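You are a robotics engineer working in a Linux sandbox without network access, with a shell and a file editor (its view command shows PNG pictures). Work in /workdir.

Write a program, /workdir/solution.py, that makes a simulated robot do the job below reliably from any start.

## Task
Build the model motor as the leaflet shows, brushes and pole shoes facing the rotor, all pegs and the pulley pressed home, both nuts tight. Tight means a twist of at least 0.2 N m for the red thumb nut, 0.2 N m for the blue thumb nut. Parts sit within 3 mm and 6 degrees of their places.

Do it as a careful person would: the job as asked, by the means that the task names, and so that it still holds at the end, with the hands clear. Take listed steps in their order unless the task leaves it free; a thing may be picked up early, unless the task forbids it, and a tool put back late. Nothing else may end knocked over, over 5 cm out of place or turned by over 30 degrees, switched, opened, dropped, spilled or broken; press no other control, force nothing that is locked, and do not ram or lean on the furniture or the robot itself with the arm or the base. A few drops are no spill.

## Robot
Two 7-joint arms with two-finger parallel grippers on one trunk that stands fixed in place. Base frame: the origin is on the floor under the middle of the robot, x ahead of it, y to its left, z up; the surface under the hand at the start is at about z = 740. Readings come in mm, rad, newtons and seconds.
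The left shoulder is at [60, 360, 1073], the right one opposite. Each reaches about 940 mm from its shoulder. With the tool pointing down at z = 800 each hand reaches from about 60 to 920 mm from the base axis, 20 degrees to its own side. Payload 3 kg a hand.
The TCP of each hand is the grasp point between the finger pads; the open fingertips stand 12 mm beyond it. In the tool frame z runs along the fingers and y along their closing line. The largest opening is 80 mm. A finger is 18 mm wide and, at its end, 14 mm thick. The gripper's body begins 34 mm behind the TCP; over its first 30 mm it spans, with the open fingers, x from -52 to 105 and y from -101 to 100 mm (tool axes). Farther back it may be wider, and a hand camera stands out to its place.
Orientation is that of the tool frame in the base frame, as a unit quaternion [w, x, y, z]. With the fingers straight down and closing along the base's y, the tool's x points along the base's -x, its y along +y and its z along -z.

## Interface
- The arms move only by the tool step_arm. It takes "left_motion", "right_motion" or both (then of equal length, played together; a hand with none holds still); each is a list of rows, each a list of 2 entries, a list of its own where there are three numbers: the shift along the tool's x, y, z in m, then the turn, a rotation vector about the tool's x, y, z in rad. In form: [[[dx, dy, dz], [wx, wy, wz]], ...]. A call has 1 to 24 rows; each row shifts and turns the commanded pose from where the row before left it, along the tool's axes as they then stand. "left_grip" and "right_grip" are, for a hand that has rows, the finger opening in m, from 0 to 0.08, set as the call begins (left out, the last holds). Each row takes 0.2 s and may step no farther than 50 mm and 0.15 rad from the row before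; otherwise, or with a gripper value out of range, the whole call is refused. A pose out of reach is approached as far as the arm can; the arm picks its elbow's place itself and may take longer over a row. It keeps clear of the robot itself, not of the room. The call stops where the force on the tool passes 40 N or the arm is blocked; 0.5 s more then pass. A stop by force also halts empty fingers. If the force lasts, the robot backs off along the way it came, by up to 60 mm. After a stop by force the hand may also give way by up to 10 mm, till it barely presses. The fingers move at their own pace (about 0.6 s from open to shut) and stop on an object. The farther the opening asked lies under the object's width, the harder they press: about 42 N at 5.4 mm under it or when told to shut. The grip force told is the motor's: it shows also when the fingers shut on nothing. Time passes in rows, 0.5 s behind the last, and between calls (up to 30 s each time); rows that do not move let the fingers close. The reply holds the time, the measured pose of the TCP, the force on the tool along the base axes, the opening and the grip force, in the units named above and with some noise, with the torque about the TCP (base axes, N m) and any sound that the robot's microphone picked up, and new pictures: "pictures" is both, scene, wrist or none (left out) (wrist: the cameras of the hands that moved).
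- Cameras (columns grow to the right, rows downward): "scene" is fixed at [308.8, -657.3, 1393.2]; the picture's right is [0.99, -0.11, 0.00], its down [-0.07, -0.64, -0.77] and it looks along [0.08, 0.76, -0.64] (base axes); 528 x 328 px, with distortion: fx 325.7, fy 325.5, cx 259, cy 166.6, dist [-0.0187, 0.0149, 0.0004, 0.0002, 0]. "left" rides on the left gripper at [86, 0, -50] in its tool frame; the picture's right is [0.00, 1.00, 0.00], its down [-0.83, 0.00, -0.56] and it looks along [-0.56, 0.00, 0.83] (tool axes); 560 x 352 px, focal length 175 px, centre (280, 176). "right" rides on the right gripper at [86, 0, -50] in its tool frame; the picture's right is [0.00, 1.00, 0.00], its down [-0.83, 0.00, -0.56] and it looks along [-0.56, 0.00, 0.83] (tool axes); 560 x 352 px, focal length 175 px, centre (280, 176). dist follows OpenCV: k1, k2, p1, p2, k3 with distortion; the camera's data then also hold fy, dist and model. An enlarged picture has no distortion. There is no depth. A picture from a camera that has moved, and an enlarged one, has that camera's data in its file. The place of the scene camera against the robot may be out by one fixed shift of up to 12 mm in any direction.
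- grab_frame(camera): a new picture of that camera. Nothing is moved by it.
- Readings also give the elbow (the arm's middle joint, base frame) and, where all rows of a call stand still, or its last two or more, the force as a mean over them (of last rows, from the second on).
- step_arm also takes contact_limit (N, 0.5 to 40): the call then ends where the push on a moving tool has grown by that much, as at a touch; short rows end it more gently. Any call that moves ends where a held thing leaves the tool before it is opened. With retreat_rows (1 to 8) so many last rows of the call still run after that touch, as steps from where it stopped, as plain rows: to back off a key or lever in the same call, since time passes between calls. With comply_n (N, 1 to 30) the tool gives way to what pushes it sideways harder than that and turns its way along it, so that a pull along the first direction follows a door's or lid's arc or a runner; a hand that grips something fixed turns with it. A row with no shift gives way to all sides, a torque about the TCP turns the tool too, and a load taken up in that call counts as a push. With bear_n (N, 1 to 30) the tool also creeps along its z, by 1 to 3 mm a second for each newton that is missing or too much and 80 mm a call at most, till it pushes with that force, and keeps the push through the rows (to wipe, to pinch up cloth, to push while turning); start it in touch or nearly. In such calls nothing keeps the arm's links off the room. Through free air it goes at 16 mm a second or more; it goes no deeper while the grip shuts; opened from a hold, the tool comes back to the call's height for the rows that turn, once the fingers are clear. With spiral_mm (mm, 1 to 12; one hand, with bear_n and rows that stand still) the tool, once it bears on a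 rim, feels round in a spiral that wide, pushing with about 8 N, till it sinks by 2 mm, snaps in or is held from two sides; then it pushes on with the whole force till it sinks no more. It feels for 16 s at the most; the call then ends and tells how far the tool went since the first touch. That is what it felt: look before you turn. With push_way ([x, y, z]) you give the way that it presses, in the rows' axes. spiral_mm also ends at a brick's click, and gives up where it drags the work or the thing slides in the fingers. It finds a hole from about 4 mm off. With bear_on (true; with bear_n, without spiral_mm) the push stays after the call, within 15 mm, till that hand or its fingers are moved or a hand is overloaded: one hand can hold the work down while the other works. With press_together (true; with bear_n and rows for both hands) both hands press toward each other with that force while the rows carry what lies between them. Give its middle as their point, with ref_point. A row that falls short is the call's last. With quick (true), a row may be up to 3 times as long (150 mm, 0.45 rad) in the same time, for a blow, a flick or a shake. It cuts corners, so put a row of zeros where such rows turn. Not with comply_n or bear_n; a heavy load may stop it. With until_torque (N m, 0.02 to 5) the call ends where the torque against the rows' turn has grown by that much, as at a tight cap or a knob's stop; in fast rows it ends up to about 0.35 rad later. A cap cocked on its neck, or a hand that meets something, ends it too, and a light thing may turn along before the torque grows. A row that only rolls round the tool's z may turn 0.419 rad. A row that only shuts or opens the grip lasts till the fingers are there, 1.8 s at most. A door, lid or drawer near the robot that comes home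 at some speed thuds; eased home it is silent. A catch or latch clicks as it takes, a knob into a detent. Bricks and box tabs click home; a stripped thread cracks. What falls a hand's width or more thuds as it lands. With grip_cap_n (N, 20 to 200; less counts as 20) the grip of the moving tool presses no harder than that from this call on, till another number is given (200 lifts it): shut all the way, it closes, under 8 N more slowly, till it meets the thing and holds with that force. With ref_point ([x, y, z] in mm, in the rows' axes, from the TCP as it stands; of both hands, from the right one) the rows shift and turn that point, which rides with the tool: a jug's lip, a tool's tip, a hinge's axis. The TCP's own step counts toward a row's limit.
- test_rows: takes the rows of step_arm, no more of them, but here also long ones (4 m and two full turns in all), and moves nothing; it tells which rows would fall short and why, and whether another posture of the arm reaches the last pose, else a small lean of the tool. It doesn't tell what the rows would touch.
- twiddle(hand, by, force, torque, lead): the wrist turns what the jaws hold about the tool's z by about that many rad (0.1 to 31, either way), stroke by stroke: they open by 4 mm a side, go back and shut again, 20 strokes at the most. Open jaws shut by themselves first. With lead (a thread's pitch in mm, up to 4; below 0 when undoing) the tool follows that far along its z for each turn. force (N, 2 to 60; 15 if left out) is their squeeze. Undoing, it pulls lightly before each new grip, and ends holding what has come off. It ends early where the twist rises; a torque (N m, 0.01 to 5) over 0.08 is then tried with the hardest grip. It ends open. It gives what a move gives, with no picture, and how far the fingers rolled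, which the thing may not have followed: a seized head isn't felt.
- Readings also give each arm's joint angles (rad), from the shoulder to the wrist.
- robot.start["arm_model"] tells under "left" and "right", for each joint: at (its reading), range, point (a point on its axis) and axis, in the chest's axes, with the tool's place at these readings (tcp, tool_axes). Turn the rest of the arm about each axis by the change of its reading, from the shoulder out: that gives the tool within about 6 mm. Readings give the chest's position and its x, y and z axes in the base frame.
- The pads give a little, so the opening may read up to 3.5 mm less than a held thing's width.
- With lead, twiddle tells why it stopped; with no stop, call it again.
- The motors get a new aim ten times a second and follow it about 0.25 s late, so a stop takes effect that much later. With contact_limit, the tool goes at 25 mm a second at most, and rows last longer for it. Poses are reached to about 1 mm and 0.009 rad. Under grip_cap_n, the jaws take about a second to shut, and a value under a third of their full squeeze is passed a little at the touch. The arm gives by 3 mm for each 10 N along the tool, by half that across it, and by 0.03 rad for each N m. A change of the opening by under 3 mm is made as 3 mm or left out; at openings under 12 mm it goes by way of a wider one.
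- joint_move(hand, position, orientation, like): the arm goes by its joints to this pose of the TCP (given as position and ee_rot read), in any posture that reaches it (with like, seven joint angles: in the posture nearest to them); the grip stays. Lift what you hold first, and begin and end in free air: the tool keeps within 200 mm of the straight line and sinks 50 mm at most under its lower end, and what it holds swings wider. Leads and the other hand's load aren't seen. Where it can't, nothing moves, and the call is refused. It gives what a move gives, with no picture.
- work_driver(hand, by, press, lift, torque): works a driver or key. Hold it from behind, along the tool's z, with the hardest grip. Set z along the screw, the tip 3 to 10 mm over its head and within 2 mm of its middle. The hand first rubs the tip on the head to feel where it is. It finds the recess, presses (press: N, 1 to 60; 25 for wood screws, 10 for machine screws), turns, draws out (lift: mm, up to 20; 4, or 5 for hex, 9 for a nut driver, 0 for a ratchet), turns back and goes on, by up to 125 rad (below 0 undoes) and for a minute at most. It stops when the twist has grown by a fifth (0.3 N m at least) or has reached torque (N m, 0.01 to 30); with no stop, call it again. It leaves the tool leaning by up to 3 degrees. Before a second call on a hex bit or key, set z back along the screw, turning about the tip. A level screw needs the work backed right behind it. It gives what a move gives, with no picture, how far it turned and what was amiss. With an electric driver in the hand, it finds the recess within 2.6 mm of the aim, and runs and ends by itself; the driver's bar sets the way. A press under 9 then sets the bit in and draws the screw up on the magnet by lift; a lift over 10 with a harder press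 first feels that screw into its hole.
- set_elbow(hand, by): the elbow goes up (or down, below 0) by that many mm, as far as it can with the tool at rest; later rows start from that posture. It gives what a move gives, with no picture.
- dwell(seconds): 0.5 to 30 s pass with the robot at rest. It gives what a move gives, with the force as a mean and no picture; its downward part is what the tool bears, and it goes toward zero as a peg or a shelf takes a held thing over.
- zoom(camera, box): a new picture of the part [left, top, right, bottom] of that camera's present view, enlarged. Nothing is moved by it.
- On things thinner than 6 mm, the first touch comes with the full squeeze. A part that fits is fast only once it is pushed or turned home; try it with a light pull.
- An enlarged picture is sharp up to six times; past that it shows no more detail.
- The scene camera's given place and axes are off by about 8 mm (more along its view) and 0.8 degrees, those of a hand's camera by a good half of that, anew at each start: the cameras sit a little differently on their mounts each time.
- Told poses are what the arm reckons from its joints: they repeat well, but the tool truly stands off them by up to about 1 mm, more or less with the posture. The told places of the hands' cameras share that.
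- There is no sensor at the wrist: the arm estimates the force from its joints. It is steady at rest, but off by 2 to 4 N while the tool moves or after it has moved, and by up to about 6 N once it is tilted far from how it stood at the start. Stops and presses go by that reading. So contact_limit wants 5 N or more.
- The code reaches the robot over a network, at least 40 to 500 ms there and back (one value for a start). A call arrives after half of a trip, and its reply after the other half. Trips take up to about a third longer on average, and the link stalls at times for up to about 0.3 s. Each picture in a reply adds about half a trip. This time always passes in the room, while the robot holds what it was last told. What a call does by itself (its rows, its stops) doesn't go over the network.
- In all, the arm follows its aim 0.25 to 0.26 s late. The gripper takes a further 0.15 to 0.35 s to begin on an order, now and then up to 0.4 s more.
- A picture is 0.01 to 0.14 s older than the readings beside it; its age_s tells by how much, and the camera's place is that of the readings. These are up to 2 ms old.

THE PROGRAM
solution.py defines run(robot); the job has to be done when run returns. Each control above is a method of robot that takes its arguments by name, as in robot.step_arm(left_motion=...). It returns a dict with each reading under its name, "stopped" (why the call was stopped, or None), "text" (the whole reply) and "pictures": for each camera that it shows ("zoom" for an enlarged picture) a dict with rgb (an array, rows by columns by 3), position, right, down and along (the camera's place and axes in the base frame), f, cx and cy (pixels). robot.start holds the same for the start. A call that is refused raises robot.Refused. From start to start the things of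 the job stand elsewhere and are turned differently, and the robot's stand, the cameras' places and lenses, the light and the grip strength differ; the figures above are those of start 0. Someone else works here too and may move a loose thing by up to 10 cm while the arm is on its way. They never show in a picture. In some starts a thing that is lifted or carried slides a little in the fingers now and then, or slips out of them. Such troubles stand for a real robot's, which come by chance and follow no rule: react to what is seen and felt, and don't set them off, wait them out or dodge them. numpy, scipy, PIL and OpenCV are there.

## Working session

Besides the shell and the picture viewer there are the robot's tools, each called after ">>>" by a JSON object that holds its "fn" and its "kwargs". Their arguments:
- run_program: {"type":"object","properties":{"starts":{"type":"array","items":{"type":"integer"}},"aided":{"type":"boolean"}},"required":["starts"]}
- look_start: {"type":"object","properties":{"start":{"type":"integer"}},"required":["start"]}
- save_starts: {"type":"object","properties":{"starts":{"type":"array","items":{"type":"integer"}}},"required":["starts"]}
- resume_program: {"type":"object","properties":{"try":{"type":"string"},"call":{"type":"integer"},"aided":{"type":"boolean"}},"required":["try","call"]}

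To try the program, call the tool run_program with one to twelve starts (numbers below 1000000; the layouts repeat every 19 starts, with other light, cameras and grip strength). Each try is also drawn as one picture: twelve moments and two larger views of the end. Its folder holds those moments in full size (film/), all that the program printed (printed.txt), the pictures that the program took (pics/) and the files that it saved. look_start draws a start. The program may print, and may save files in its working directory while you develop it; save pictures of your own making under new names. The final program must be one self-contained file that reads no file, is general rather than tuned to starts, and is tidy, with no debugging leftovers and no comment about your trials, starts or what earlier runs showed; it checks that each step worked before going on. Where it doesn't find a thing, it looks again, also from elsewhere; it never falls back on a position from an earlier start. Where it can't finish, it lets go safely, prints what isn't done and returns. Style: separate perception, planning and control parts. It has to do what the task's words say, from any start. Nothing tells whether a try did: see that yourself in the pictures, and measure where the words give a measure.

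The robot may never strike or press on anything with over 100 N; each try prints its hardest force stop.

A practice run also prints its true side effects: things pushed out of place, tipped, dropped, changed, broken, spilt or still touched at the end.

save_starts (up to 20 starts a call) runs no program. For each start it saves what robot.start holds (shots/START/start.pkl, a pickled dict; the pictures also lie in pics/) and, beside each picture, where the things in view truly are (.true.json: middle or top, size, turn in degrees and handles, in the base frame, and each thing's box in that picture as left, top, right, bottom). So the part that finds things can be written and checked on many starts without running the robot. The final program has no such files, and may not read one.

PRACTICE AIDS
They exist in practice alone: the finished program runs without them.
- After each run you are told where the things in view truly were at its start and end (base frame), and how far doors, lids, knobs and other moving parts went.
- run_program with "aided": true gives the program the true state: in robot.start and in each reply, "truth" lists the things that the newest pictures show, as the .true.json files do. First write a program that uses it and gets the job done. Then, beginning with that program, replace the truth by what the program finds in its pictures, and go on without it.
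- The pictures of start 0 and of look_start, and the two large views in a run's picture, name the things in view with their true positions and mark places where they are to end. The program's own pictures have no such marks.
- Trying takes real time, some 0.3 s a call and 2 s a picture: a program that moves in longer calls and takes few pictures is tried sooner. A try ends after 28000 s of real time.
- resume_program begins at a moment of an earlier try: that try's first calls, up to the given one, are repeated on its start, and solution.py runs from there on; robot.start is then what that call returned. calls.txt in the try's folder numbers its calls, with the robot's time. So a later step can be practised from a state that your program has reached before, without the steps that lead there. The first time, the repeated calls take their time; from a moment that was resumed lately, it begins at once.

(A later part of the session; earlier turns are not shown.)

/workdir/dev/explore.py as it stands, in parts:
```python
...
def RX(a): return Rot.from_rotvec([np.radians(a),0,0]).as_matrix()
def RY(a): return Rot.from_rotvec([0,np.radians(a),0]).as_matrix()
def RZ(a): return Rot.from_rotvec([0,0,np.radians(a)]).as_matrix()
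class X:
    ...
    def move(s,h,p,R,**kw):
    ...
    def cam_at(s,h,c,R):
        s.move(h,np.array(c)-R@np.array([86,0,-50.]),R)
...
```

View /workdir/tmp/a.png

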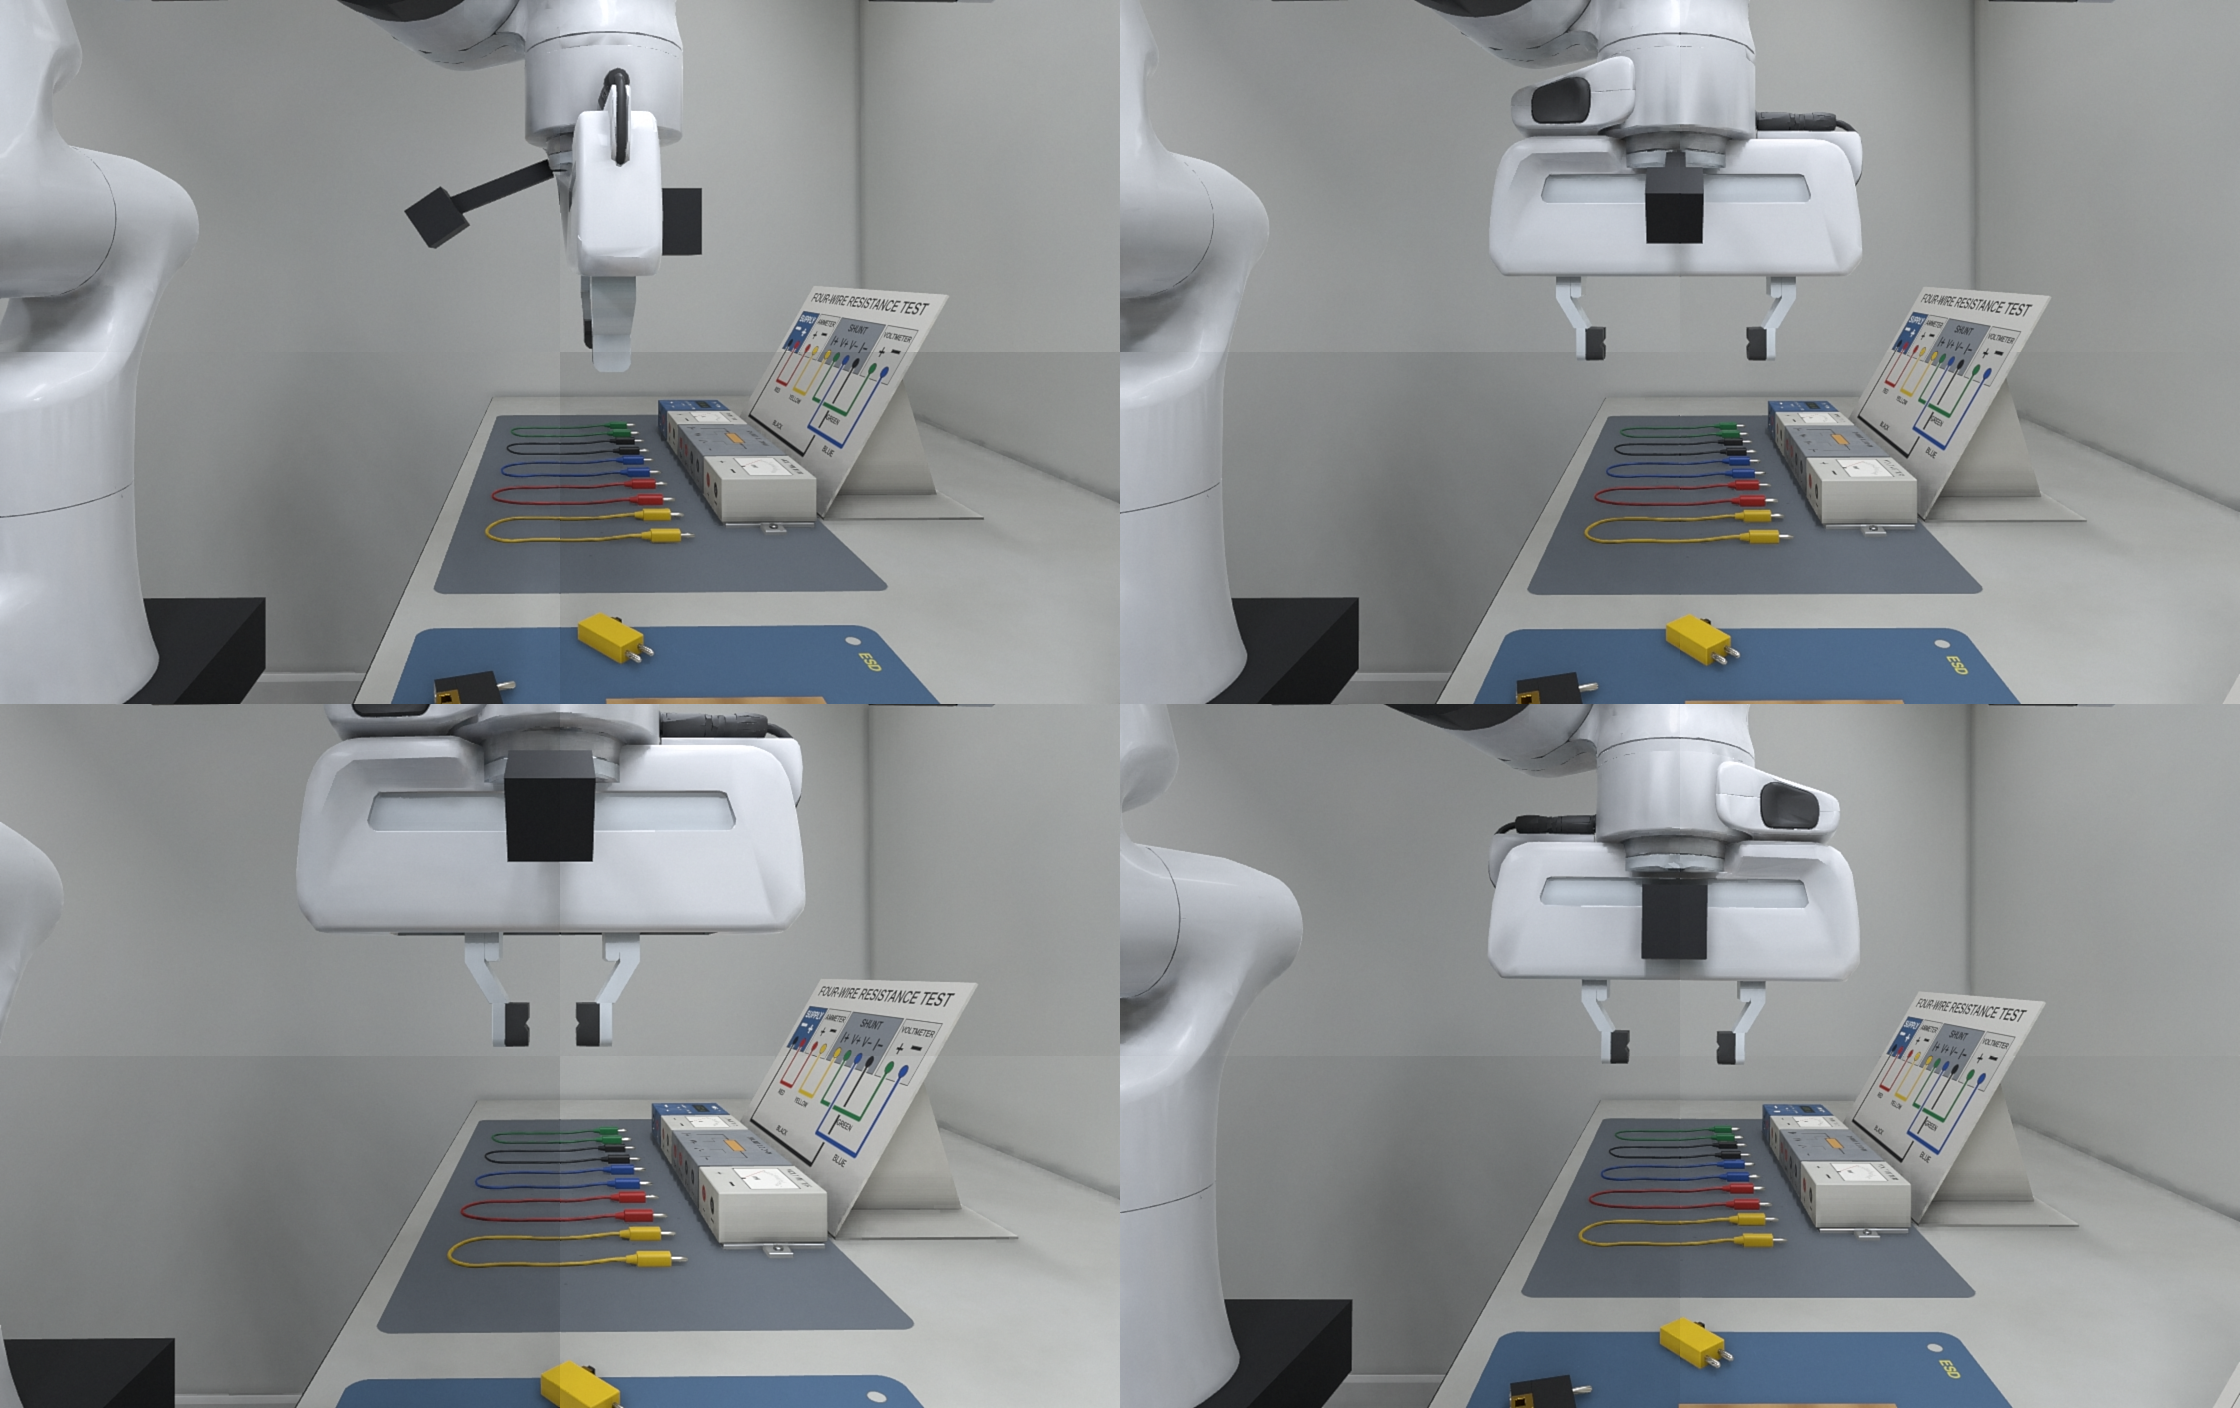

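```bash
cd /workdir; python3 - <<'E'
import pickle, numpy as np
from scipy.spatial.transform import Rotation as Rot
np.set_printoptions(precision=3,suppress=True,linewidth=200)
def q2R(q): return Rot.from_quat([q[1],q[2],q[3],q[0]]).as_matrix()
for i in range(19):
    s=pickle.load(open(f'shots/{i}/start.pkl','rb'))
    out=f'{i} chest {s["chest position"]} '
    for h in ['left','right']:
        p=s['pictures'][h]; R=q2R(s[h+'_ee_rot'])
        out+=f"| {np.round(s[h+'_position'])} {np.round(R.T@(p['position']-s[h+'_position']),1)} {np.round(R.T@p['along'],3)} f{p['f']} {p['cx']} {p['cy']} {p.get('dist','')} {p['rgb'].shape[:2]} sh{s['arm_model'][h]['point'][0]}"
    print(out)
E
```

```text
0 chest [-0.1, 0.2, 1073.0] | [ 461.  309. 1079.] [ 85.9  -0.  -50.5] [-0.562  0.001  0.827] f175.1 280.0 176.0  (352, 560) sh[60.0, 360.0, 0.0]| [ 645. -130. 1012.] [ 85.5  -0.1 -50.2] [-0.562  0.001  0.827] f175.1 280.0 176.0  (352, 560) sh[60.0, -360.0, 0.0]
1 chest [-0.1, 0.1, 1073.0] | [ 384.  492. 1024.] [ 86.1   0.1 -51. ] [-0.562 -0.     0.827] f175.1 280.0 176.0  (352, 560) sh[60.0, 360.0, 0.0]| [ 408.   40. 1086.] [ 85.5   0.6 -49.7] [-0.562 -0.     0.827] f175.1 280.0 176.0  (352, 560) sh[60.0, -360.0, 0.0]
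2 chest [0.1, 0.0, 1073.1] | [ 579.  368. 1081.] [ 86.    0.  -50.8] [-0.563 -0.     0.827] f175.1 280.0 176.0  (352, 560) sh[60.0, 360.0, 0.0]| [ 551. -162. 1031.] [ 85.7  -0.4 -49.7] [-0.563 -0.002  0.827] f175.1 280.0 176.0  (352, 560) sh[60.0, -360.0, 0.0]
3 chest [-0.1, -0.0, 1073.0] | [ 446.  290. 1010.] [ 86.1   0.2 -50.7] [-0.564 -0.001  0.826] f175.1 280.0 176.0  (352, 560) sh[60.0, 360.0, 0.0]| [ 406.  -56. 1051.] [ 85.6  -0.5 -50.3] [-0.564 -0.001  0.826] f175.1 280.0 176.0  (352, 560) sh[60.0, -360.0, 0.0]
4 chest [-0.0, 0.1, 1072.9] | [ 539.  159. 1022.] [ 86.   -0.3 -50.7] [-0.564  0.     0.826] f175.1 280.0 176.0  (352, 560) sh[60.0, 360.0, 0.0]| [ 450. -297. 1076.] [ 85.9  -0.5 -50. ] [-0.564 -0.002  0.826] f175.1 280.0 176.0  (352, 560) sh[60.0, -360.0, 0.0]
5 chest [0.0, -0.1, 1073.0] | [ 478.  428. 1060.] [ 86.4  -0.2 -50.7] [-0.563  0.     0.826] f175.1 280.0 176.0  (352, 560) sh[60.0, 360.0, 0.0]| [ 409.  -36. 1064.] [ 85.4   0.2 -49.9] [-0.563  0.     0.826] f175.1 280.0 176.0  (352, 560) sh[60.0, -360.0, 0.0]
6 chest [0.1, -0.1, 1073.1] | [ 481.  202. 1087.] [ 86.4   0.3 -50.6] [-0.564  0.001  0.826] f175.1 280.0 176.0  (352, 560) sh[60.0, 360.0, 0.0]| [ 551. -183. 1015.] [ 87.2  -0.1 -50.2] [-0.563  0.001  0.827] f175.1 280.0 176.0  (352, 560) sh[60.0, -360.0, 0.0]
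7 chest [-0.1, -0.0, 1073.0] | [ 609.  151. 1004.] [ 86.   -0.1 -51. ] [-0.562  0.001  0.827] f175.1 280.0 176.0  (352, 560) sh[60.0, 360.0, 0.0]| [ 559. -260.  987.] [ 86.1  -0.6 -50.1] [-0.563  0.001  0.827] f175.1 280.0 176.0  (352, 560) sh[60.0, -360.0, 0.0]
8 chest [0.0, 0.2, 1073.0] | [642. 270. 985.] [ 86.    0.  -50.8] [-0.562 -0.001  0.827] f175.1 280.0 176.0  (352, 560) sh[60.0, 360.0, 0.0]| [ 589. -301. 1024.] [ 86.9   0.  -50. ] [-0.562 -0.001  0.827] f175.1 280.0 176.0  (352, 560) sh[60.0, -360.0, 0.0]
9 chest [-0.1, -0.1, 1072.7] | [ 543.  290. 1032.] [ 86.4   0.2 -50.9] [-0.563  0.001  0.826] f175.1 280.0 176.0  (352, 560) sh[60.0, 360.0, 0.0]| [ 600. -224. 1035.] [ 85.7   0.9 -49.9] [-0.563 -0.001  0.827] f175.1 280.0 176.0  (352, 560) sh[60.0, -360.0, 0.0]
10 chest [-0.1, 0.1, 1073.0] | [ 636.  158. 1076.] [ 86.6   0.1 -51.1] [-0.562  0.002  0.827] f175.1 280.0 176.0  (352, 560) sh[60.0, 360.0, 0.0]| [ 578. -304.  990.] [ 87.4   0.6 -49.9] [-0.562  0.002  0.827] f175.1 280.0 176.0  (352, 560) sh[60.0, -360.0, 0.0]
11 chest [-0.1, -0.1, 1073.3] | [502. 276. 996.] [ 86.    0.4 -51. ] [-0.561 -0.     0.828] f175.1 280.0 176.0  (352, 560) sh[60.0, 360.0, 0.0]| [ 570. -100. 1005.] [ 86.2   1.  -49.9] [-0.561  0.001  0.828] f175.1 280.0 176.0  (352, 560) sh[60.0, -360.0, 0.0]
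12 chest [0.1, -0.0, 1072.8] | [ 577.  232. 1068.] [ 86.5  -0.1 -50.8] [-0.564 -0.001  0.826] f175.1 280.0 176.0  (352, 560) sh[60.0, 360.0, 0.0]| [ 538. -226. 1082.] [ 86.6   0.3 -49.7] [-0.565 -0.     0.825] f175.1 280.0 176.0  (352, 560) sh[60.0, -360.0, 0.0]
13 chest [-0.1, 0.0, 1073.2] | [460. 251. 982.] [ 86.4  -0.3 -50.9] [-0.564 -0.002  0.826] f175.1 280.0 176.0  (352, 560) sh[60.0, 360.0, 0.0]| [ 650. -231.  996.] [ 85.2  -1.  -49.7] [-0.562 -0.002  0.827] f175.1 280.0 176.0  (352, 560) sh[60.0, -360.0, 0.0]
14 chest [0.1, 0.1, 1072.9] | [ 489.  215. 1038.] [ 86.2   0.  -50.6] [-0.563 -0.     0.827] f175.1 280.0 176.0  (352, 560) sh[60.0, 360.0, 0.0]| [ 541. -188. 1043.] [ 85.7   1.2 -50. ] [-0.562 -0.001  0.827] f175.1 280.0 176.0  (352, 560) sh[60.0, -360.0, 0.0]
15 chest [0.0, -0.1, 1072.9] | [ 641.  241. 1045.] [ 86.1  -0.1 -50.7] [-0.563  0.     0.827] f175.1 280.0 176.0  (352, 560) sh[60.0, 360.0, 0.0]| [ 480. -298. 1012.] [ 86.3  -0.9 -49.8] [-0.562  0.     0.827] f175.1 280.0 176.0  (352, 560) sh[60.0, -360.0, 0.0]
16 chest [-0.1, 0.2, 1073.0] | [ 537.  182. 1006.] [ 86.1   0.1 -51. ] [-0.563  0.     0.827] f175.1 280.0 176.0  (352, 560) sh[60.0, 360.0, 0.0]| [ 498. -183. 1025.] [ 85.5  -0.7 -50. ] [-0.562 -0.001  0.827] f175.1 280.0 176.0  (352, 560) sh[60.0, -360.0, 0.0]
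17 chest [-0.3, -0.1, 1073.0] | [ 573.  197. 1026.] [ 86.5   0.  -51. ] [-0.562 -0.001  0.827] f175.1 280.0 176.0  (352, 560) sh[60.0, 360.0, 0.0]| [ 450. -303. 1048.] [ 85.1  -0.2 -49.9] [-0.562 -0.001  0.827] f175.1 280.0 176.0  (352, 560) sh[60.0, -360.0, 0.0]
18 chest [-0.0, 0.0, 1073.0] | [ 542.  430. 1073.] [ 86.2   0.1 -50.6] [-0.563 -0.001  0.827] f175.1 280.0 176.0  (352, 560) sh[60.0, 360.0, 0.0]| [ 505. -141. 1053.] [ 86.5  -0.9 -49.6] [-0.563 -0.001  0.827] f175.1 280.0 176.0  (352, 560) sh[60.0, -360.0, 0.0]
```

```bash
cd /workdir; cat dev/explore.py > solution.py; cat >> solution.py <<'E'
def run(robot):
    np.set_printoptions(precision=2,suppress=True,linewidth=200)
    x=X(robot)
    def rep(tag,r):
        print(tag,r['clock'],r['right_position'],r['right_ee_rot'],r['right_contact_force'],r['stopped'])
    x.move('right',[500,-100,900],D)
    Z=[[0,0,0],[0,0,0]]
    for i in range(3): rep('zero',robot.step_arm(right_motion=[Z]))
    rep('dwell',robot.dwell(seconds=2))
    for i in range(6): rep('+.3x',robot.step_arm(right_motion=[[[0.0003,0,0],[0,0,0]]]))
    for i in range(6): rep('-.3x',robot.step_arm(right_motion=[[[-0.0003,0,0],[0,0,0]]]))
    for i in range(4): rep('+.3y',robot.step_arm(right_motion=[[[0,0.0003,0],[0,0,0]]]))
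    for i in range(3):
        rep('+40y',robot.step_arm(right_motion=[[[0,0.04,0],[0,0,0]]]))
        rep('-40y',robot.step_arm(right_motion=[[[0,-0.04,0],[0,0,0]]]))
    rep('dwell',robot.dwell(seconds=1))
    for i in range(3): rep('rot',robot.step_arm(right_motion=[[[0,0,0],[0,0.003,0]]]))
    r=robot.test_rows(right_motion=[[[0,0,-0.1],[0,0,0]],[[0,0,0],[0,0,3]],[[-0.6,0,0],[0,0,0]]]); print(r)
    x.st=robot.dwell(seconds=0.5)
    for p,R in [([400,-300,950],D),([600,-300,950],D),([600,0,950],D),([400,0,950],D),([400,0,950],RZ(90)@D),([400,0,950],RZ(-90)@D),([400,0,950],RY(40)@D),([400,0,950],RX(40)@D)]:
        x.move('right',p,R); r=robot.dwell(seconds=0.5); x.st=r
        pic=robot.zoom(camera='right',box=[0,0,560,352])['pictures']['zoom']
        Rm=q2R(r['right_ee_rot']); print(Rm.T@(pic['position']-r['right_position']),pic['position']-r['right_position']-Rm@[86,0,-50],Rm.T@pic['along'], r['right_joint angles'],r['right_position'],r['right_ee_rot'])
E
```

```text
(no output)
```

>>> {"fn": "run_program", "kwargs": {"starts": [0]}}

```text
start 0: the program ran to its end; ended at 71 s after 57 calls; force stops 0; side effects: none; picture: runs/007_start0/film.png
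truly, at the start (base frame, mm): motor rotor middle [383.0, 22.0, 770.0], turned -179.0 degrees; field coil middle [411.0, 184.0, 753.0], turned -107.0 degrees; field coil middle [334.0, -107.0, 753.0], turned 161.0 degrees; steel bridge middle [667.0, 113.0, 745.0], turned -175.0 degrees; black bearing post middle [372.0, 328.0, 747.0], turned 15.0 degrees; white bearing post middle [344.0, -222.0, 747.0], turned 105.0 degrees; black bearing cap middle [308.0, 90.0, 747.0], turned 36.0 degrees; white bearing cap middle [416.0, -135.0, 747.0], turned -151.0 degrees; orange pulley middle [450.0, -249.0, 762.0], turned -173.0 degrees; yellow brush holder middle [475.0, 409.0, 747.0], turned 35.0 degrees; green brush holder middle [302.0, -34.0, 747.0], turned -156.0 degrees; red pole shoe middle [639.0, -42.0, 755.0], turned 118.0 degrees; blue pole shoe middle [600.0, 28.0, 753.0], turned 161.0 degrees; red thumb nut middle [347.0, 161.0, 747.0], turned -115.0 degrees; blue thumb nut middle [467.0, -314.0, 747.0], turned -96.0 degrees; motor parts holder middle [525.0, -155.0, 750.0], turned -90.0 degrees
truly, at the end (base frame, mm): motor rotor middle [383.0, 22.0, 770.0], turned -179.0 degrees; field coil middle [411.0, 184.0, 753.0], turned -107.0 degrees; field coil middle [334.0, -107.0, 753.0], turned 161.0 degrees; steel bridge middle [667.0, 113.0, 745.0], turned -175.0 degrees; black bearing post middle [372.0, 328.0, 747.0], turned 15.0 degrees; white bearing post middle [344.0, -222.0, 747.0], turned 105.0 degrees; black bearing cap middle [308.0, 90.0, 747.0], turned 36.0 degrees; white bearing cap middle [416.0, -135.0, 747.0], turned -151.0 degrees; orange pulley middle [450.0, -249.0, 762.0], turned -173.0 degrees; yellow brush holder middle [475.0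, 409.0, 747.0], turned 35.0 degrees; green brush holder middle [302.0, -34.0, 747.0], turned -156.0 degrees; red pole shoe middle [639.0, -42.0, 755.0], turned 118.0 degrees; blue pole shoe middle [600.0, 28.0, 753.0], turned 161.0 degrees; red thumb nut middle [347.0, 161.0, 747.0], turned -115.0 degrees; blue thumb nut middle [467.0, -314.0, 747.0], turned -96.0 degrees; rotor rest middle [382.0, 19.0, 756.0], turned -89.0 degrees
, 0.0, 1.0, 0.002] [1.6, 2.6, -1.3] None
dwell 31.6 [500.6, -98.2, 899.9] [0.0, 0.0, 1.0, 0.0] [1.5, 2.1, -1.5] None
rot 32.5 [500.6, -98.2, 899.9] [0.0, 0.0, 1.0, 0.0] [1.4, 2.1, -1.4] None
rot 33.5 [500.6, -98.4, 899.9] [-0.004, 0.0, 1.0, 0.0] [0.7, 1.8, -0.7] None
rot 34.5 [500.7, -98.2, 900.0] [-0.004, 0.0, 1.0, 0.001] [0.7, 1.9, -0.8] None
{'stopped': None, 'text': 'right hand would fall short: row 2, 3 (row 2: joint 2, 7 at its end (1 is at the shoulder); short by 1.0 mm and 0.593 rad; another posture of the arm reaches the last pose)', 'right hand would fall short': 'row 2, 3 (row 2: joint 2, 7 at its end (1 is at the shoulder); short by 1.0 mm and 0.593 rad; another posture of the arm reaches the last pose)', 'pictures': {}}
move right [ 400. -300.  950.] [399.4, -299.9, 950.6] None
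[ 85.7   -0.4  -49.79] [ 0.3  -0.4  -0.21] [-0.56  0.    0.83] [0.192, -0.426, -0.019, 2.855, -0.014, 0.717, 0.185] [399.4, -300.0, 950.5] [-0.003, 0.0, 1.0, -0.001]
move right [ 600. -300.  950.] [599.7, -299.8, 950.9] None
[ 85.5   -0.53 -49.94] [ 0.5  -0.53 -0.06] [-0.56  0.    0.83] [0.161, 0.141, -0.049, 2.224, 0.003, 0.771, 0.106] [599.3, -299.7, 951.1] [0.002, -0.001, 1.0, -0.002]
move right [600.   0. 950.] [600.7, -0.1, 950.8] None
[ 85.5   -0.27 -50.14] [ 0.5  -0.27  0.14] [-0.56  0.    0.83] [0.476, 0.429, 0.122, 1.801, -0.063, 0.911, 0.628] [600.8, -0.5, 951.0] [0.002, 0.001, 1.0, 0.002]
move right [400.   0. 950.] [399.9, -0.6, 950.9] None
[ 85.9   -0.24 -49.83] [ 0.1  -0.24 -0.17] [-0.56  0.    0.83] [0.585, 0.021, 0.229, 2.386, -0.007, 0.738, 0.822] [400.4, -0.2, 950.9] [-0.001, 0.002, 1.0, -0.001]
move right [400.   0. 950.] [400.1, 0.0, 949.6] None
[ 86.43  -0.37 -49.72] [ 0.37 -0.43 -0.28] [-0.56  0.    0.83] [0.552, 0.023, 0.262, 2.388, -0.003, 0.731, -0.757] [400.1, 0.0, 949.6] [0.001, 0.708, -0.707, -0.002]
move right [400.   0. 950.] [400.5, 0.3, 949.3] None
[ 86.19   0.45 -49.76] [ 0.45  0.19 -0.23] [-0.56  0.    0.83] [-0.682, 0.852, 1.587, 2.307, -0.997, 1.127, -3.215] [400.5, 0.3, 949.2] [0.004, 0.707, 0.707, 0.001]
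move right [400.   0. 950.] [399.4, 0.2, 950.2] None
[ 85.67   0.55 -50.27] [ 0.68 -0.04  0.12] [-0.56 -0.    0.83] [-0.646, 1.719, 1.773, 2.217, -1.335, 1.684, -3.641] [399.2, 0.5, 950.3] [-0.133, 0.493, 0.86, 0.001]
move right [400.   0. 950.] [398.0, 1.0, 950.6] None
[ 85.35   0.38 -50.17] [ 0.68 -0.37 -0.03] [-0.56 -0.    0.83] [-0.648, 1.719, 1.773, 2.224, -1.34, 1.681, -3.644] [398.0, 0.9, 950.6] [-0.131, 0.491, 0.861, 0.004]
```

```bash
cd /workdir; head -36 runs/007_start0/printed.txt | cut -c1-700
```

```text
move right [ 500. -100.  900.] [499.6, -99.1, 900.3] None
zero 2.6 [500.1, -99.4, 900.5] [0.0, 0.0, 1.0, 0.0] [-0.1, 1.5, -0.9] None
zero 3.6 [500.1, -99.4, 900.5] [0.0, 0.0, 1.0, 0.0] [-0.1, 1.6, -0.9] None
zero 4.6 [500.1, -99.4, 900.5] [0.0, 0.0, 1.0, 0.0] [-0.1, 1.5, -0.9] None
dwell 7.4 [500.1, -99.4, 900.5] [0.0, 0.0, 1.0, 0.0] [-0.1, 1.5, -1.0] None
+.3x 8.4 [500.1, -99.4, 900.5] [0.0, 0.0, 1.0, 0.0] [-0.1, 1.5, -1.0] None
+.3x 9.4 [500.1, -99.4, 900.5] [0.0, 0.0, 1.0, 0.0] [-0.1, 1.5, -0.9] None
+.3x 10.4 [499.1, -99.3, 900.5] [0.0, 0.0, 1.0, 0.0] [0.8, 0.8, -1.2] None
+.3x 11.4 [499.1, -99.3, 900.5] [0.0, 0.0, 1.0, 0.0] [0.7, 0.7, -1.2] None
+.3x 12.5 [499.1, -99.3, 900.5] [0.0, 0.0, 1.0, 0.0] [0.8, 0.8, -1.3] None
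+.3x 13.4 [498.3, -99.0, 900.2] [0.0, 0.0, 1.0, 0.0] [1.3, 2.1, -1.3] None
-.3x 14.4 [498.3, -99.1, 900.3] [0.0, 0.0, 1.0, 0.0] [1.2, 2.1, -1.3] None
-.3x 15.4 [499.3, -99.3, 900.3] [0.0, 0.0, 1.0, 0.0] [0.8, 2.2, -1.2] None
-.3x 16.5 [499.2, -99.2, 900.3] [0.0, 0.0, 1.0, 0.0] [0.7, 2.2, -1.1] None
-.3x 17.5 [499.2, -99.3, 900.3] [0.0, 0.0, 1.0, 0.0] [0.8, 2.2, -1.1] None
-.3x 18.5 [500.3, -99.6, 900.7] [0.0, 0.0, 1.0, 0.0] [-0.8, 2.1, -1.4] None
-.3x 19.5 [500.3, -99.5, 900.6] [0.0, 0.0, 1.0, 0.0] [-0.8, 2.1, -1.4] None
+.3y 20.5 [500.3, -99.5, 900.6] [0.0, 0.0, 1.0, 0.0] [-0.8, 2.1, -1.4] None
+.3y 21.5 [500.3, -99.5, 900.6] [0.0, 0.0, 1.0, 0.0] [-0.8, 2.2, -1.4] None
+.3y 22.6 [500.3, -99.5, 900.6] [0.0, 0.0, 1.0, 0.0] [-0.7, 2.2, -1.4] None
+.3y 23.6 [500.2, -98.4, 900.4] [0.0, 0.0, 1.0, 0.0] [-0.2, 2.9, -2.0] None
+40y 24.6 [500.7, -59.0, 900.1] [0.0, 0.001, 1.0, -0.001] [1.0, 1.0, -0.2] None
-40y 25.6 [500.0, -98.5, 900.4] [0.001, -0.001, 1.0, 0.002] [0.3, 1.7, -0.6] None
+40y 26.6 [499.8, -58.8, 899.7] [0.0, 0.0, 1.0, -0.002] [0.0, 0.9, -1.2] None
-40y 27.8 [499.9, -98.2, 900.2] [0.001, 0.001, 1.0, 0.001] [0.0, 1.4, -0.1] None
+40y 28.8 [500.6, -58.3, 899.7] [0.0, 0.001, 1.0, -0.001] [1.2, 0.9, -1.9] None
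-40y 29.8 [500.7, -98.1, 900.3] [0.001, 0.0, 1.0, 0.002] [1.6, 2.6, -1.3] None
dwell 31.6 [500.6, -98.2, 899.9] [0.0, 0.0, 1.0, 0.0] [1.5, 2.1, -1.5] None
rot 32.5 [500.6, -98.2, 899.9] [0.0, 0.0, 1.0, 0.0] [1.4, 2.1, -1.4] None
rot 33.5 [500.6, -98.4, 899.9] [-0.004, 0.0, 1.0, 0.0] [0.7, 1.8, -0.7] None
rot 34.5 [500.7, -98.2, 900.0] [-0.004, 0.0, 1.0, 0.001] [0.7, 1.9, -0.8] None
{'stopped': None, 'text': 'right hand would fall short: row 2, 3 (row 2: joint 2, 7 at its end (1 is at the shoulder); short by 1.0 mm and 0.593 rad; another posture of the arm reaches the last pose)', 'right hand would fall short': 'row 2, 3 (row 2: joint 2, 7 at its end (1 is at the shoulder); short by 1.0 mm and 0.593 rad; another posture of the arm reaches the last pose)', 'pictures': {}}
move right [ 400. -300.  950.] [399.4, -299.9, 950.6] None
[ 85.7   -0.4  -49.79] [ 0.3  -0.4  -0.21] [-0.56  0.    0.83] [0.192, -0.426, -0.019, 2.855, -0.014, 0.717, 0.185] [399.4, -300.0, 950.5] [-0.003, 0.0, 1.0, -0.001]
move right [ 600. -300.  950.] [599.7, -299.8, 950.9] None
[ 85.5   -0.53 -49.94] [ 0.5  -0.53 -0.06] [-0.56  0.    0.83] [0.161, 0.141, -0.049, 2.224, 0.003, 0.771, 0.106] [599.3, -299.7, 951.1] [0.002, -0.001, 1.0, -0.002]
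```

```bash
mkdir -p /workdir/src; cd /workdir/src; cat > a_geometry.py <<'E'
"""Builds the model motor of the leaflet with two arms.

The file has five parts: geometry, the kit's shapes, perception, planning and control;
the job's steps follow at the end. Lengths are in mm, angles in rad unless named degrees.
Poses are 4 x 4 matrices; a_b or a "in" b means the pose of a in the frame of b.
"""
import itertools
from dataclasses import dataclass, field

import cv2
import numpy as np
from scipy.optimize import least_squares
from scipy.spatial import ConvexHull
from scipy.spatial.transform import Rotation

# ======================================================================================
# Geometry
# ======================================================================================

UP = np.array([0.0, 0.0, 1.0])


def pose(position=(0, 0, 0), rotation=None):
    out = np.eye(4)
    out[:3, 3] = position
    if rotation is not None:
        out[:3, :3] = rotation
    return out


def shift(x=0.0, y=0.0, z=0.0):
    return pose((x, y, z))


def rotation_of(vector):
    return cv2.Rodrigues(np.asarray(vector, float))[0]


def vector_of(rotation):
    return Rotation.from_matrix(rotation).as_rotvec()


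def turn(axis, degrees):
    return pose(rotation=rotation_of(np.eye(3)["xyz".index(axis)] * np.radians(degrees)))


def twist(six):
    """The pose made of a shift (first three) and a rotation vector (last three)."""
    return pose(six[:3], rotation_of(six[3:]))


def inverse(frame):
    return pose(-frame[:3, :3].T @ frame[:3, 3], frame[:3, :3].T)


def carry(frame, points):
    return np.asarray(points, float) @ frame[:3, :3].T + frame[:3, 3]


def unit(vectors):
    vectors = np.asarray(vectors, float)
    return vectors / np.maximum(np.linalg.norm(vectors, axis=-1, keepdims=True), 1e-12)


def frame_from(position, y_axis, z_axis):
    z_axis = unit(z_axis)
    x_axis = unit(np.cross(y_axis, z_axis))
    return pose(position, np.column_stack([x_axis, np.cross(z_axis, x_axis), z_axis]))


def gap(a, b):
    """Distance (mm) and angle (degrees) between two poses."""
    cosine = (np.sum(a[:3, :3] * b[:3, :3]) - 1) / 2
    return np.linalg.norm(a[:3, 3] - b[:3, 3]), np.degrees(np.arccos(np.clip(cosine, -1, 1)))


def between(a, b, share):
    swing = vector_of(a[:3, :3].T @ b[:3, :3])
    return pose(a[:3, 3] + share * (b[:3, 3] - a[:3, 3]), a[:3, :3] @ rotation_of(share * swing))


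def heading(vector):
    return np.degrees(np.arctan2(vector[1], vector[0]))


def wrap(degrees):
    return (degrees + 180.0) % 360.0 - 180.0


class Solid:
    """A convex body of one colour, kept as corners, planes and edges."""

    def __init__(self, corners, colour, outline=True):
        self.corners = np.asarray(corners, float)
        self.colour = colour
        self.outline = outline
        hull = ConvexHull(self.corners)
        self.planes, face = np.unique(np.round(hull.equations, 5) + 0.0, axis=0, return_inverse=True)
        self.triangles = self.corners[hull.simplices]
        self.triangle_normals = hull.equations[:, :3]
        self.edges = []
        for i, k in itertools.product(range(len(face)), range(3)):
            j = hull.neighbors[i, k]
            if i < j and face[i] != face[j]:
                ends = self.corners[np.delete(hull.simplices[i], k)]
                self.edges.append((*ends, hull.equations[i, :3], hull.equations[j, :3]))

    def depth(self, points):
        """How far the points lie outside (negative: inside)."""
        return (points @ self.planes[:, :3].T + self.planes[:, 3]).max(axis=-1)

    def blocks(self, points, eye):
        """Whether the solid lies between each point and the eye."""
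        start = points @ self.planes[:, :3].T + self.planes[:, 3] + 0.15
        slope = (eye - points) @ self.planes[:, :3].T
        cross = -start / np.where(np.abs(slope) < 1e-9, 1e-9, slope)
        enter = np.where(slope < 0, cross, 0.0).max(axis=1)
        leave = np.where(slope >= 0, cross, 1.0).min(axis=1)
        return np.maximum(enter, 0.0) < np.minimum(leave, 1.0)


def box(xs, ys, zs, colour, outline=True):
    return Solid(list(itertools.product(xs, ys, zs)), colour, outline)


def lathe(profile, colour, at=np.eye(4), sides=24):
    """A convex body turned about z from (radius, z) pairs."""
    angles = np.arange(sides) * 2 * np.pi / sides
    corners = [(r * np.cos(a), r * np.sin(a), z) for r, z in profile for a in angles]
    return Solid(carry(at, corners), colour)


def circle(centre, radius, facing=1, at=np.eye(4), sides=16):
    """The strokes of a circle drawn on a face that looks along +z or -z."""
    angles = np.arange(sides + 1) * 2 * np.pi / sides
    radius /= np.cos(np.pi / sides)
    points = carry(at, centre + radius * np.column_stack([np.cos(angles), np.sin(angles), 0 * angles]))
    return [(a, b, facing * at[:3, 2]) for a, b in zip(points, points[1:])]


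def rectangle(centre, half_x, half_y):
    points = [np.add(centre, (i * half_x, j * half_y, 0)) for i, j in ((1, 1), (-1, 1), (-1, -1), (1, -1), (1, 1))]
    return [(a, b, UP) for a, b in zip(points, points[1:])]


class Shape:
    """Solids and strokes drawn on them, sampled along the edges and over the surface."""

    CREASE = np.cos(np.radians(40))

    def __init__(self, solids, strokes=(), spacing=1.5):
        self.solids = solids
        self.corners = np.vstack([solid.corners for solid in solids])
        self.middle = (self.corners.min(axis=0) + self.corners.max(axis=0)) / 2
        self.radius = np.linalg.norm(self.corners - self.middle, axis=1).max()
        self._sample_edges(strokes, spacing)
        self._sample_surface(2 * spacing)

    def _sample_edges(self, strokes, spacing):
        edges = [(*edge, edge[2] @ edge[3] < self.CREASE) for s in self.solids if s.outline for edge in s.edges]
        edges += [(a, b, normal, normal, True) for a, b, normal in strokes]
        rows = []
        for a, b, one, other, sharp in edges:
            length = np.linalg.norm(b - a)
            count = max(1, round(length / spacing))
            for k in range(count):
                rows.append([*(a + (k + 0.5) / count * (b - a)), *unit(b - a), *one, *other, sharp,
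                             min(length / count / spacing, 1.0)])
        rows = np.array(rows).reshape(-1, 14)
        rows = rows[self.depth(rows[:, :3] + 0.3 * unit(rows[:, 6:9] + rows[:, 9:12])) > 0.05]
        self.edge_points, self.edge_tangents = rows[:, 0:3], rows[:, 3:6]
        self.edge_faces = rows[:, 6:12].reshape(-1, 2, 3)
        self.edge_sharp, self.edge_weights = rows[:, 12] > 0, rows[:, 13]

    def _sample_surface(self, spacing):
        random = np.random.default_rng(0)
        points, normals, colours = [], [], []
        for solid in self.solids:
            a, b, c = solid.triangles.transpose(1, 0, 2)
            areas = np.linalg.norm(np.cross(b - a, c - a), axis=1) / 2
            count = int(areas.sum() / spacing ** 2) + 1
            picks = np.searchsorted(np.cumsum(areas), (np.arange(count) + 0.5) * areas.sum() / count)
            points.append(np.einsum("nk,nkd->nd", random.dirichlet((1, 1, 1), count), solid.triangles[picks]))
            normals.append(solid.triangle_normals[picks])
            colours += [solid.colour] * count
        points, normals = np.vstack(points), np.vstack(normals)
        outside = self.depth(points + 0.3 * normals) > 0.05
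        self.skin_points, self.skin_normals = points[outside], normals[outside]
        self.skin_colours = np.array(colours)[outside]
        self.cloud = np.vstack([self.skin_points, self.edge_points[self.edge_sharp][::2]])

    def depth(self, points):
        return np.min([solid.depth(points) for solid in self.solids], axis=0)

    def blocks(self, points, eye):
        return np.any([solid.blocks(points, eye) for solid in self.solids], axis=0)

    def edges_seen_from(self, eye):
        """Indices of the creases and contours that show from a point in the shape's frame."""
        front = np.einsum("nkd,nd->nk", self.edge_faces, eye - self.edge_points) > 0
        index = np.flatnonzero(np.where(self.edge_sharp, front.any(axis=1), front[:, 0] != front[:, 1]))
        return index[~self.blocks(self.edge_points[index], eye)]

    def skin_seen_from(self, eye):
        facing = np.sum(self.skin_normals * unit(eye - self.skin_points), axis=1)
        index = np.flatnonzero(facing > 0.25)
        return index[~self.blocks(self.skin_points[index], eye)]
E
cd /workdir; cat dev/explore.py > solution.py; cat >> solution.py <<'E'
def run(robot):
    x=X(robot)
    base={0:(500,50),6:(550,-100),14:(500,-100)}
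    s=int(os.getcwd().split('start')[-1].split('_')[0])
    c=np.array([*base[s],762.])
    out=[]
    for h,sg in (('left',1),('right',-1)):
        o='right' if h=='left' else 'left'
        x.move(o,[450,-sg*450,1050],D)
        x.move(h,[450,sg*200,1050],D)
        for yaw,tilt,roll,d in [(0,34,0,220),(0,0,0,220),(0,0,0,140),(0,0,0,330),(45,0,0,180),(90,0,0,180),(90,20,0,260),(0,0,25,200),(-45,0,0,180),(-90,0,0,180),(-90,20,0,260),(0,0,-25,200),(0,-20,0,220)]:
            if (h=='right' and yaw==-90): yaw=-60
            R=RZ(yaw)@RX(roll)@RY(tilt)@D
            al=R@np.array([-0.56,0,0.83]); al/=np.linalg.norm(al)
            x.cam_at(h,c-al*d,R)
            r=robot.dwell(seconds=0.5); x.st=r
            z=min(6,d/75)
            p=robot.zoom(camera=h,box=[280-280/z,176-176/z,280+280/z,176+176/z])['pictures']['zoom']
            out.append((h,p,{k:v for k,v in r.items() if k!='pictures'}))
    pickle.dump(out,open('cal.pkl','wb'))
E
```

```text
(no output)
```

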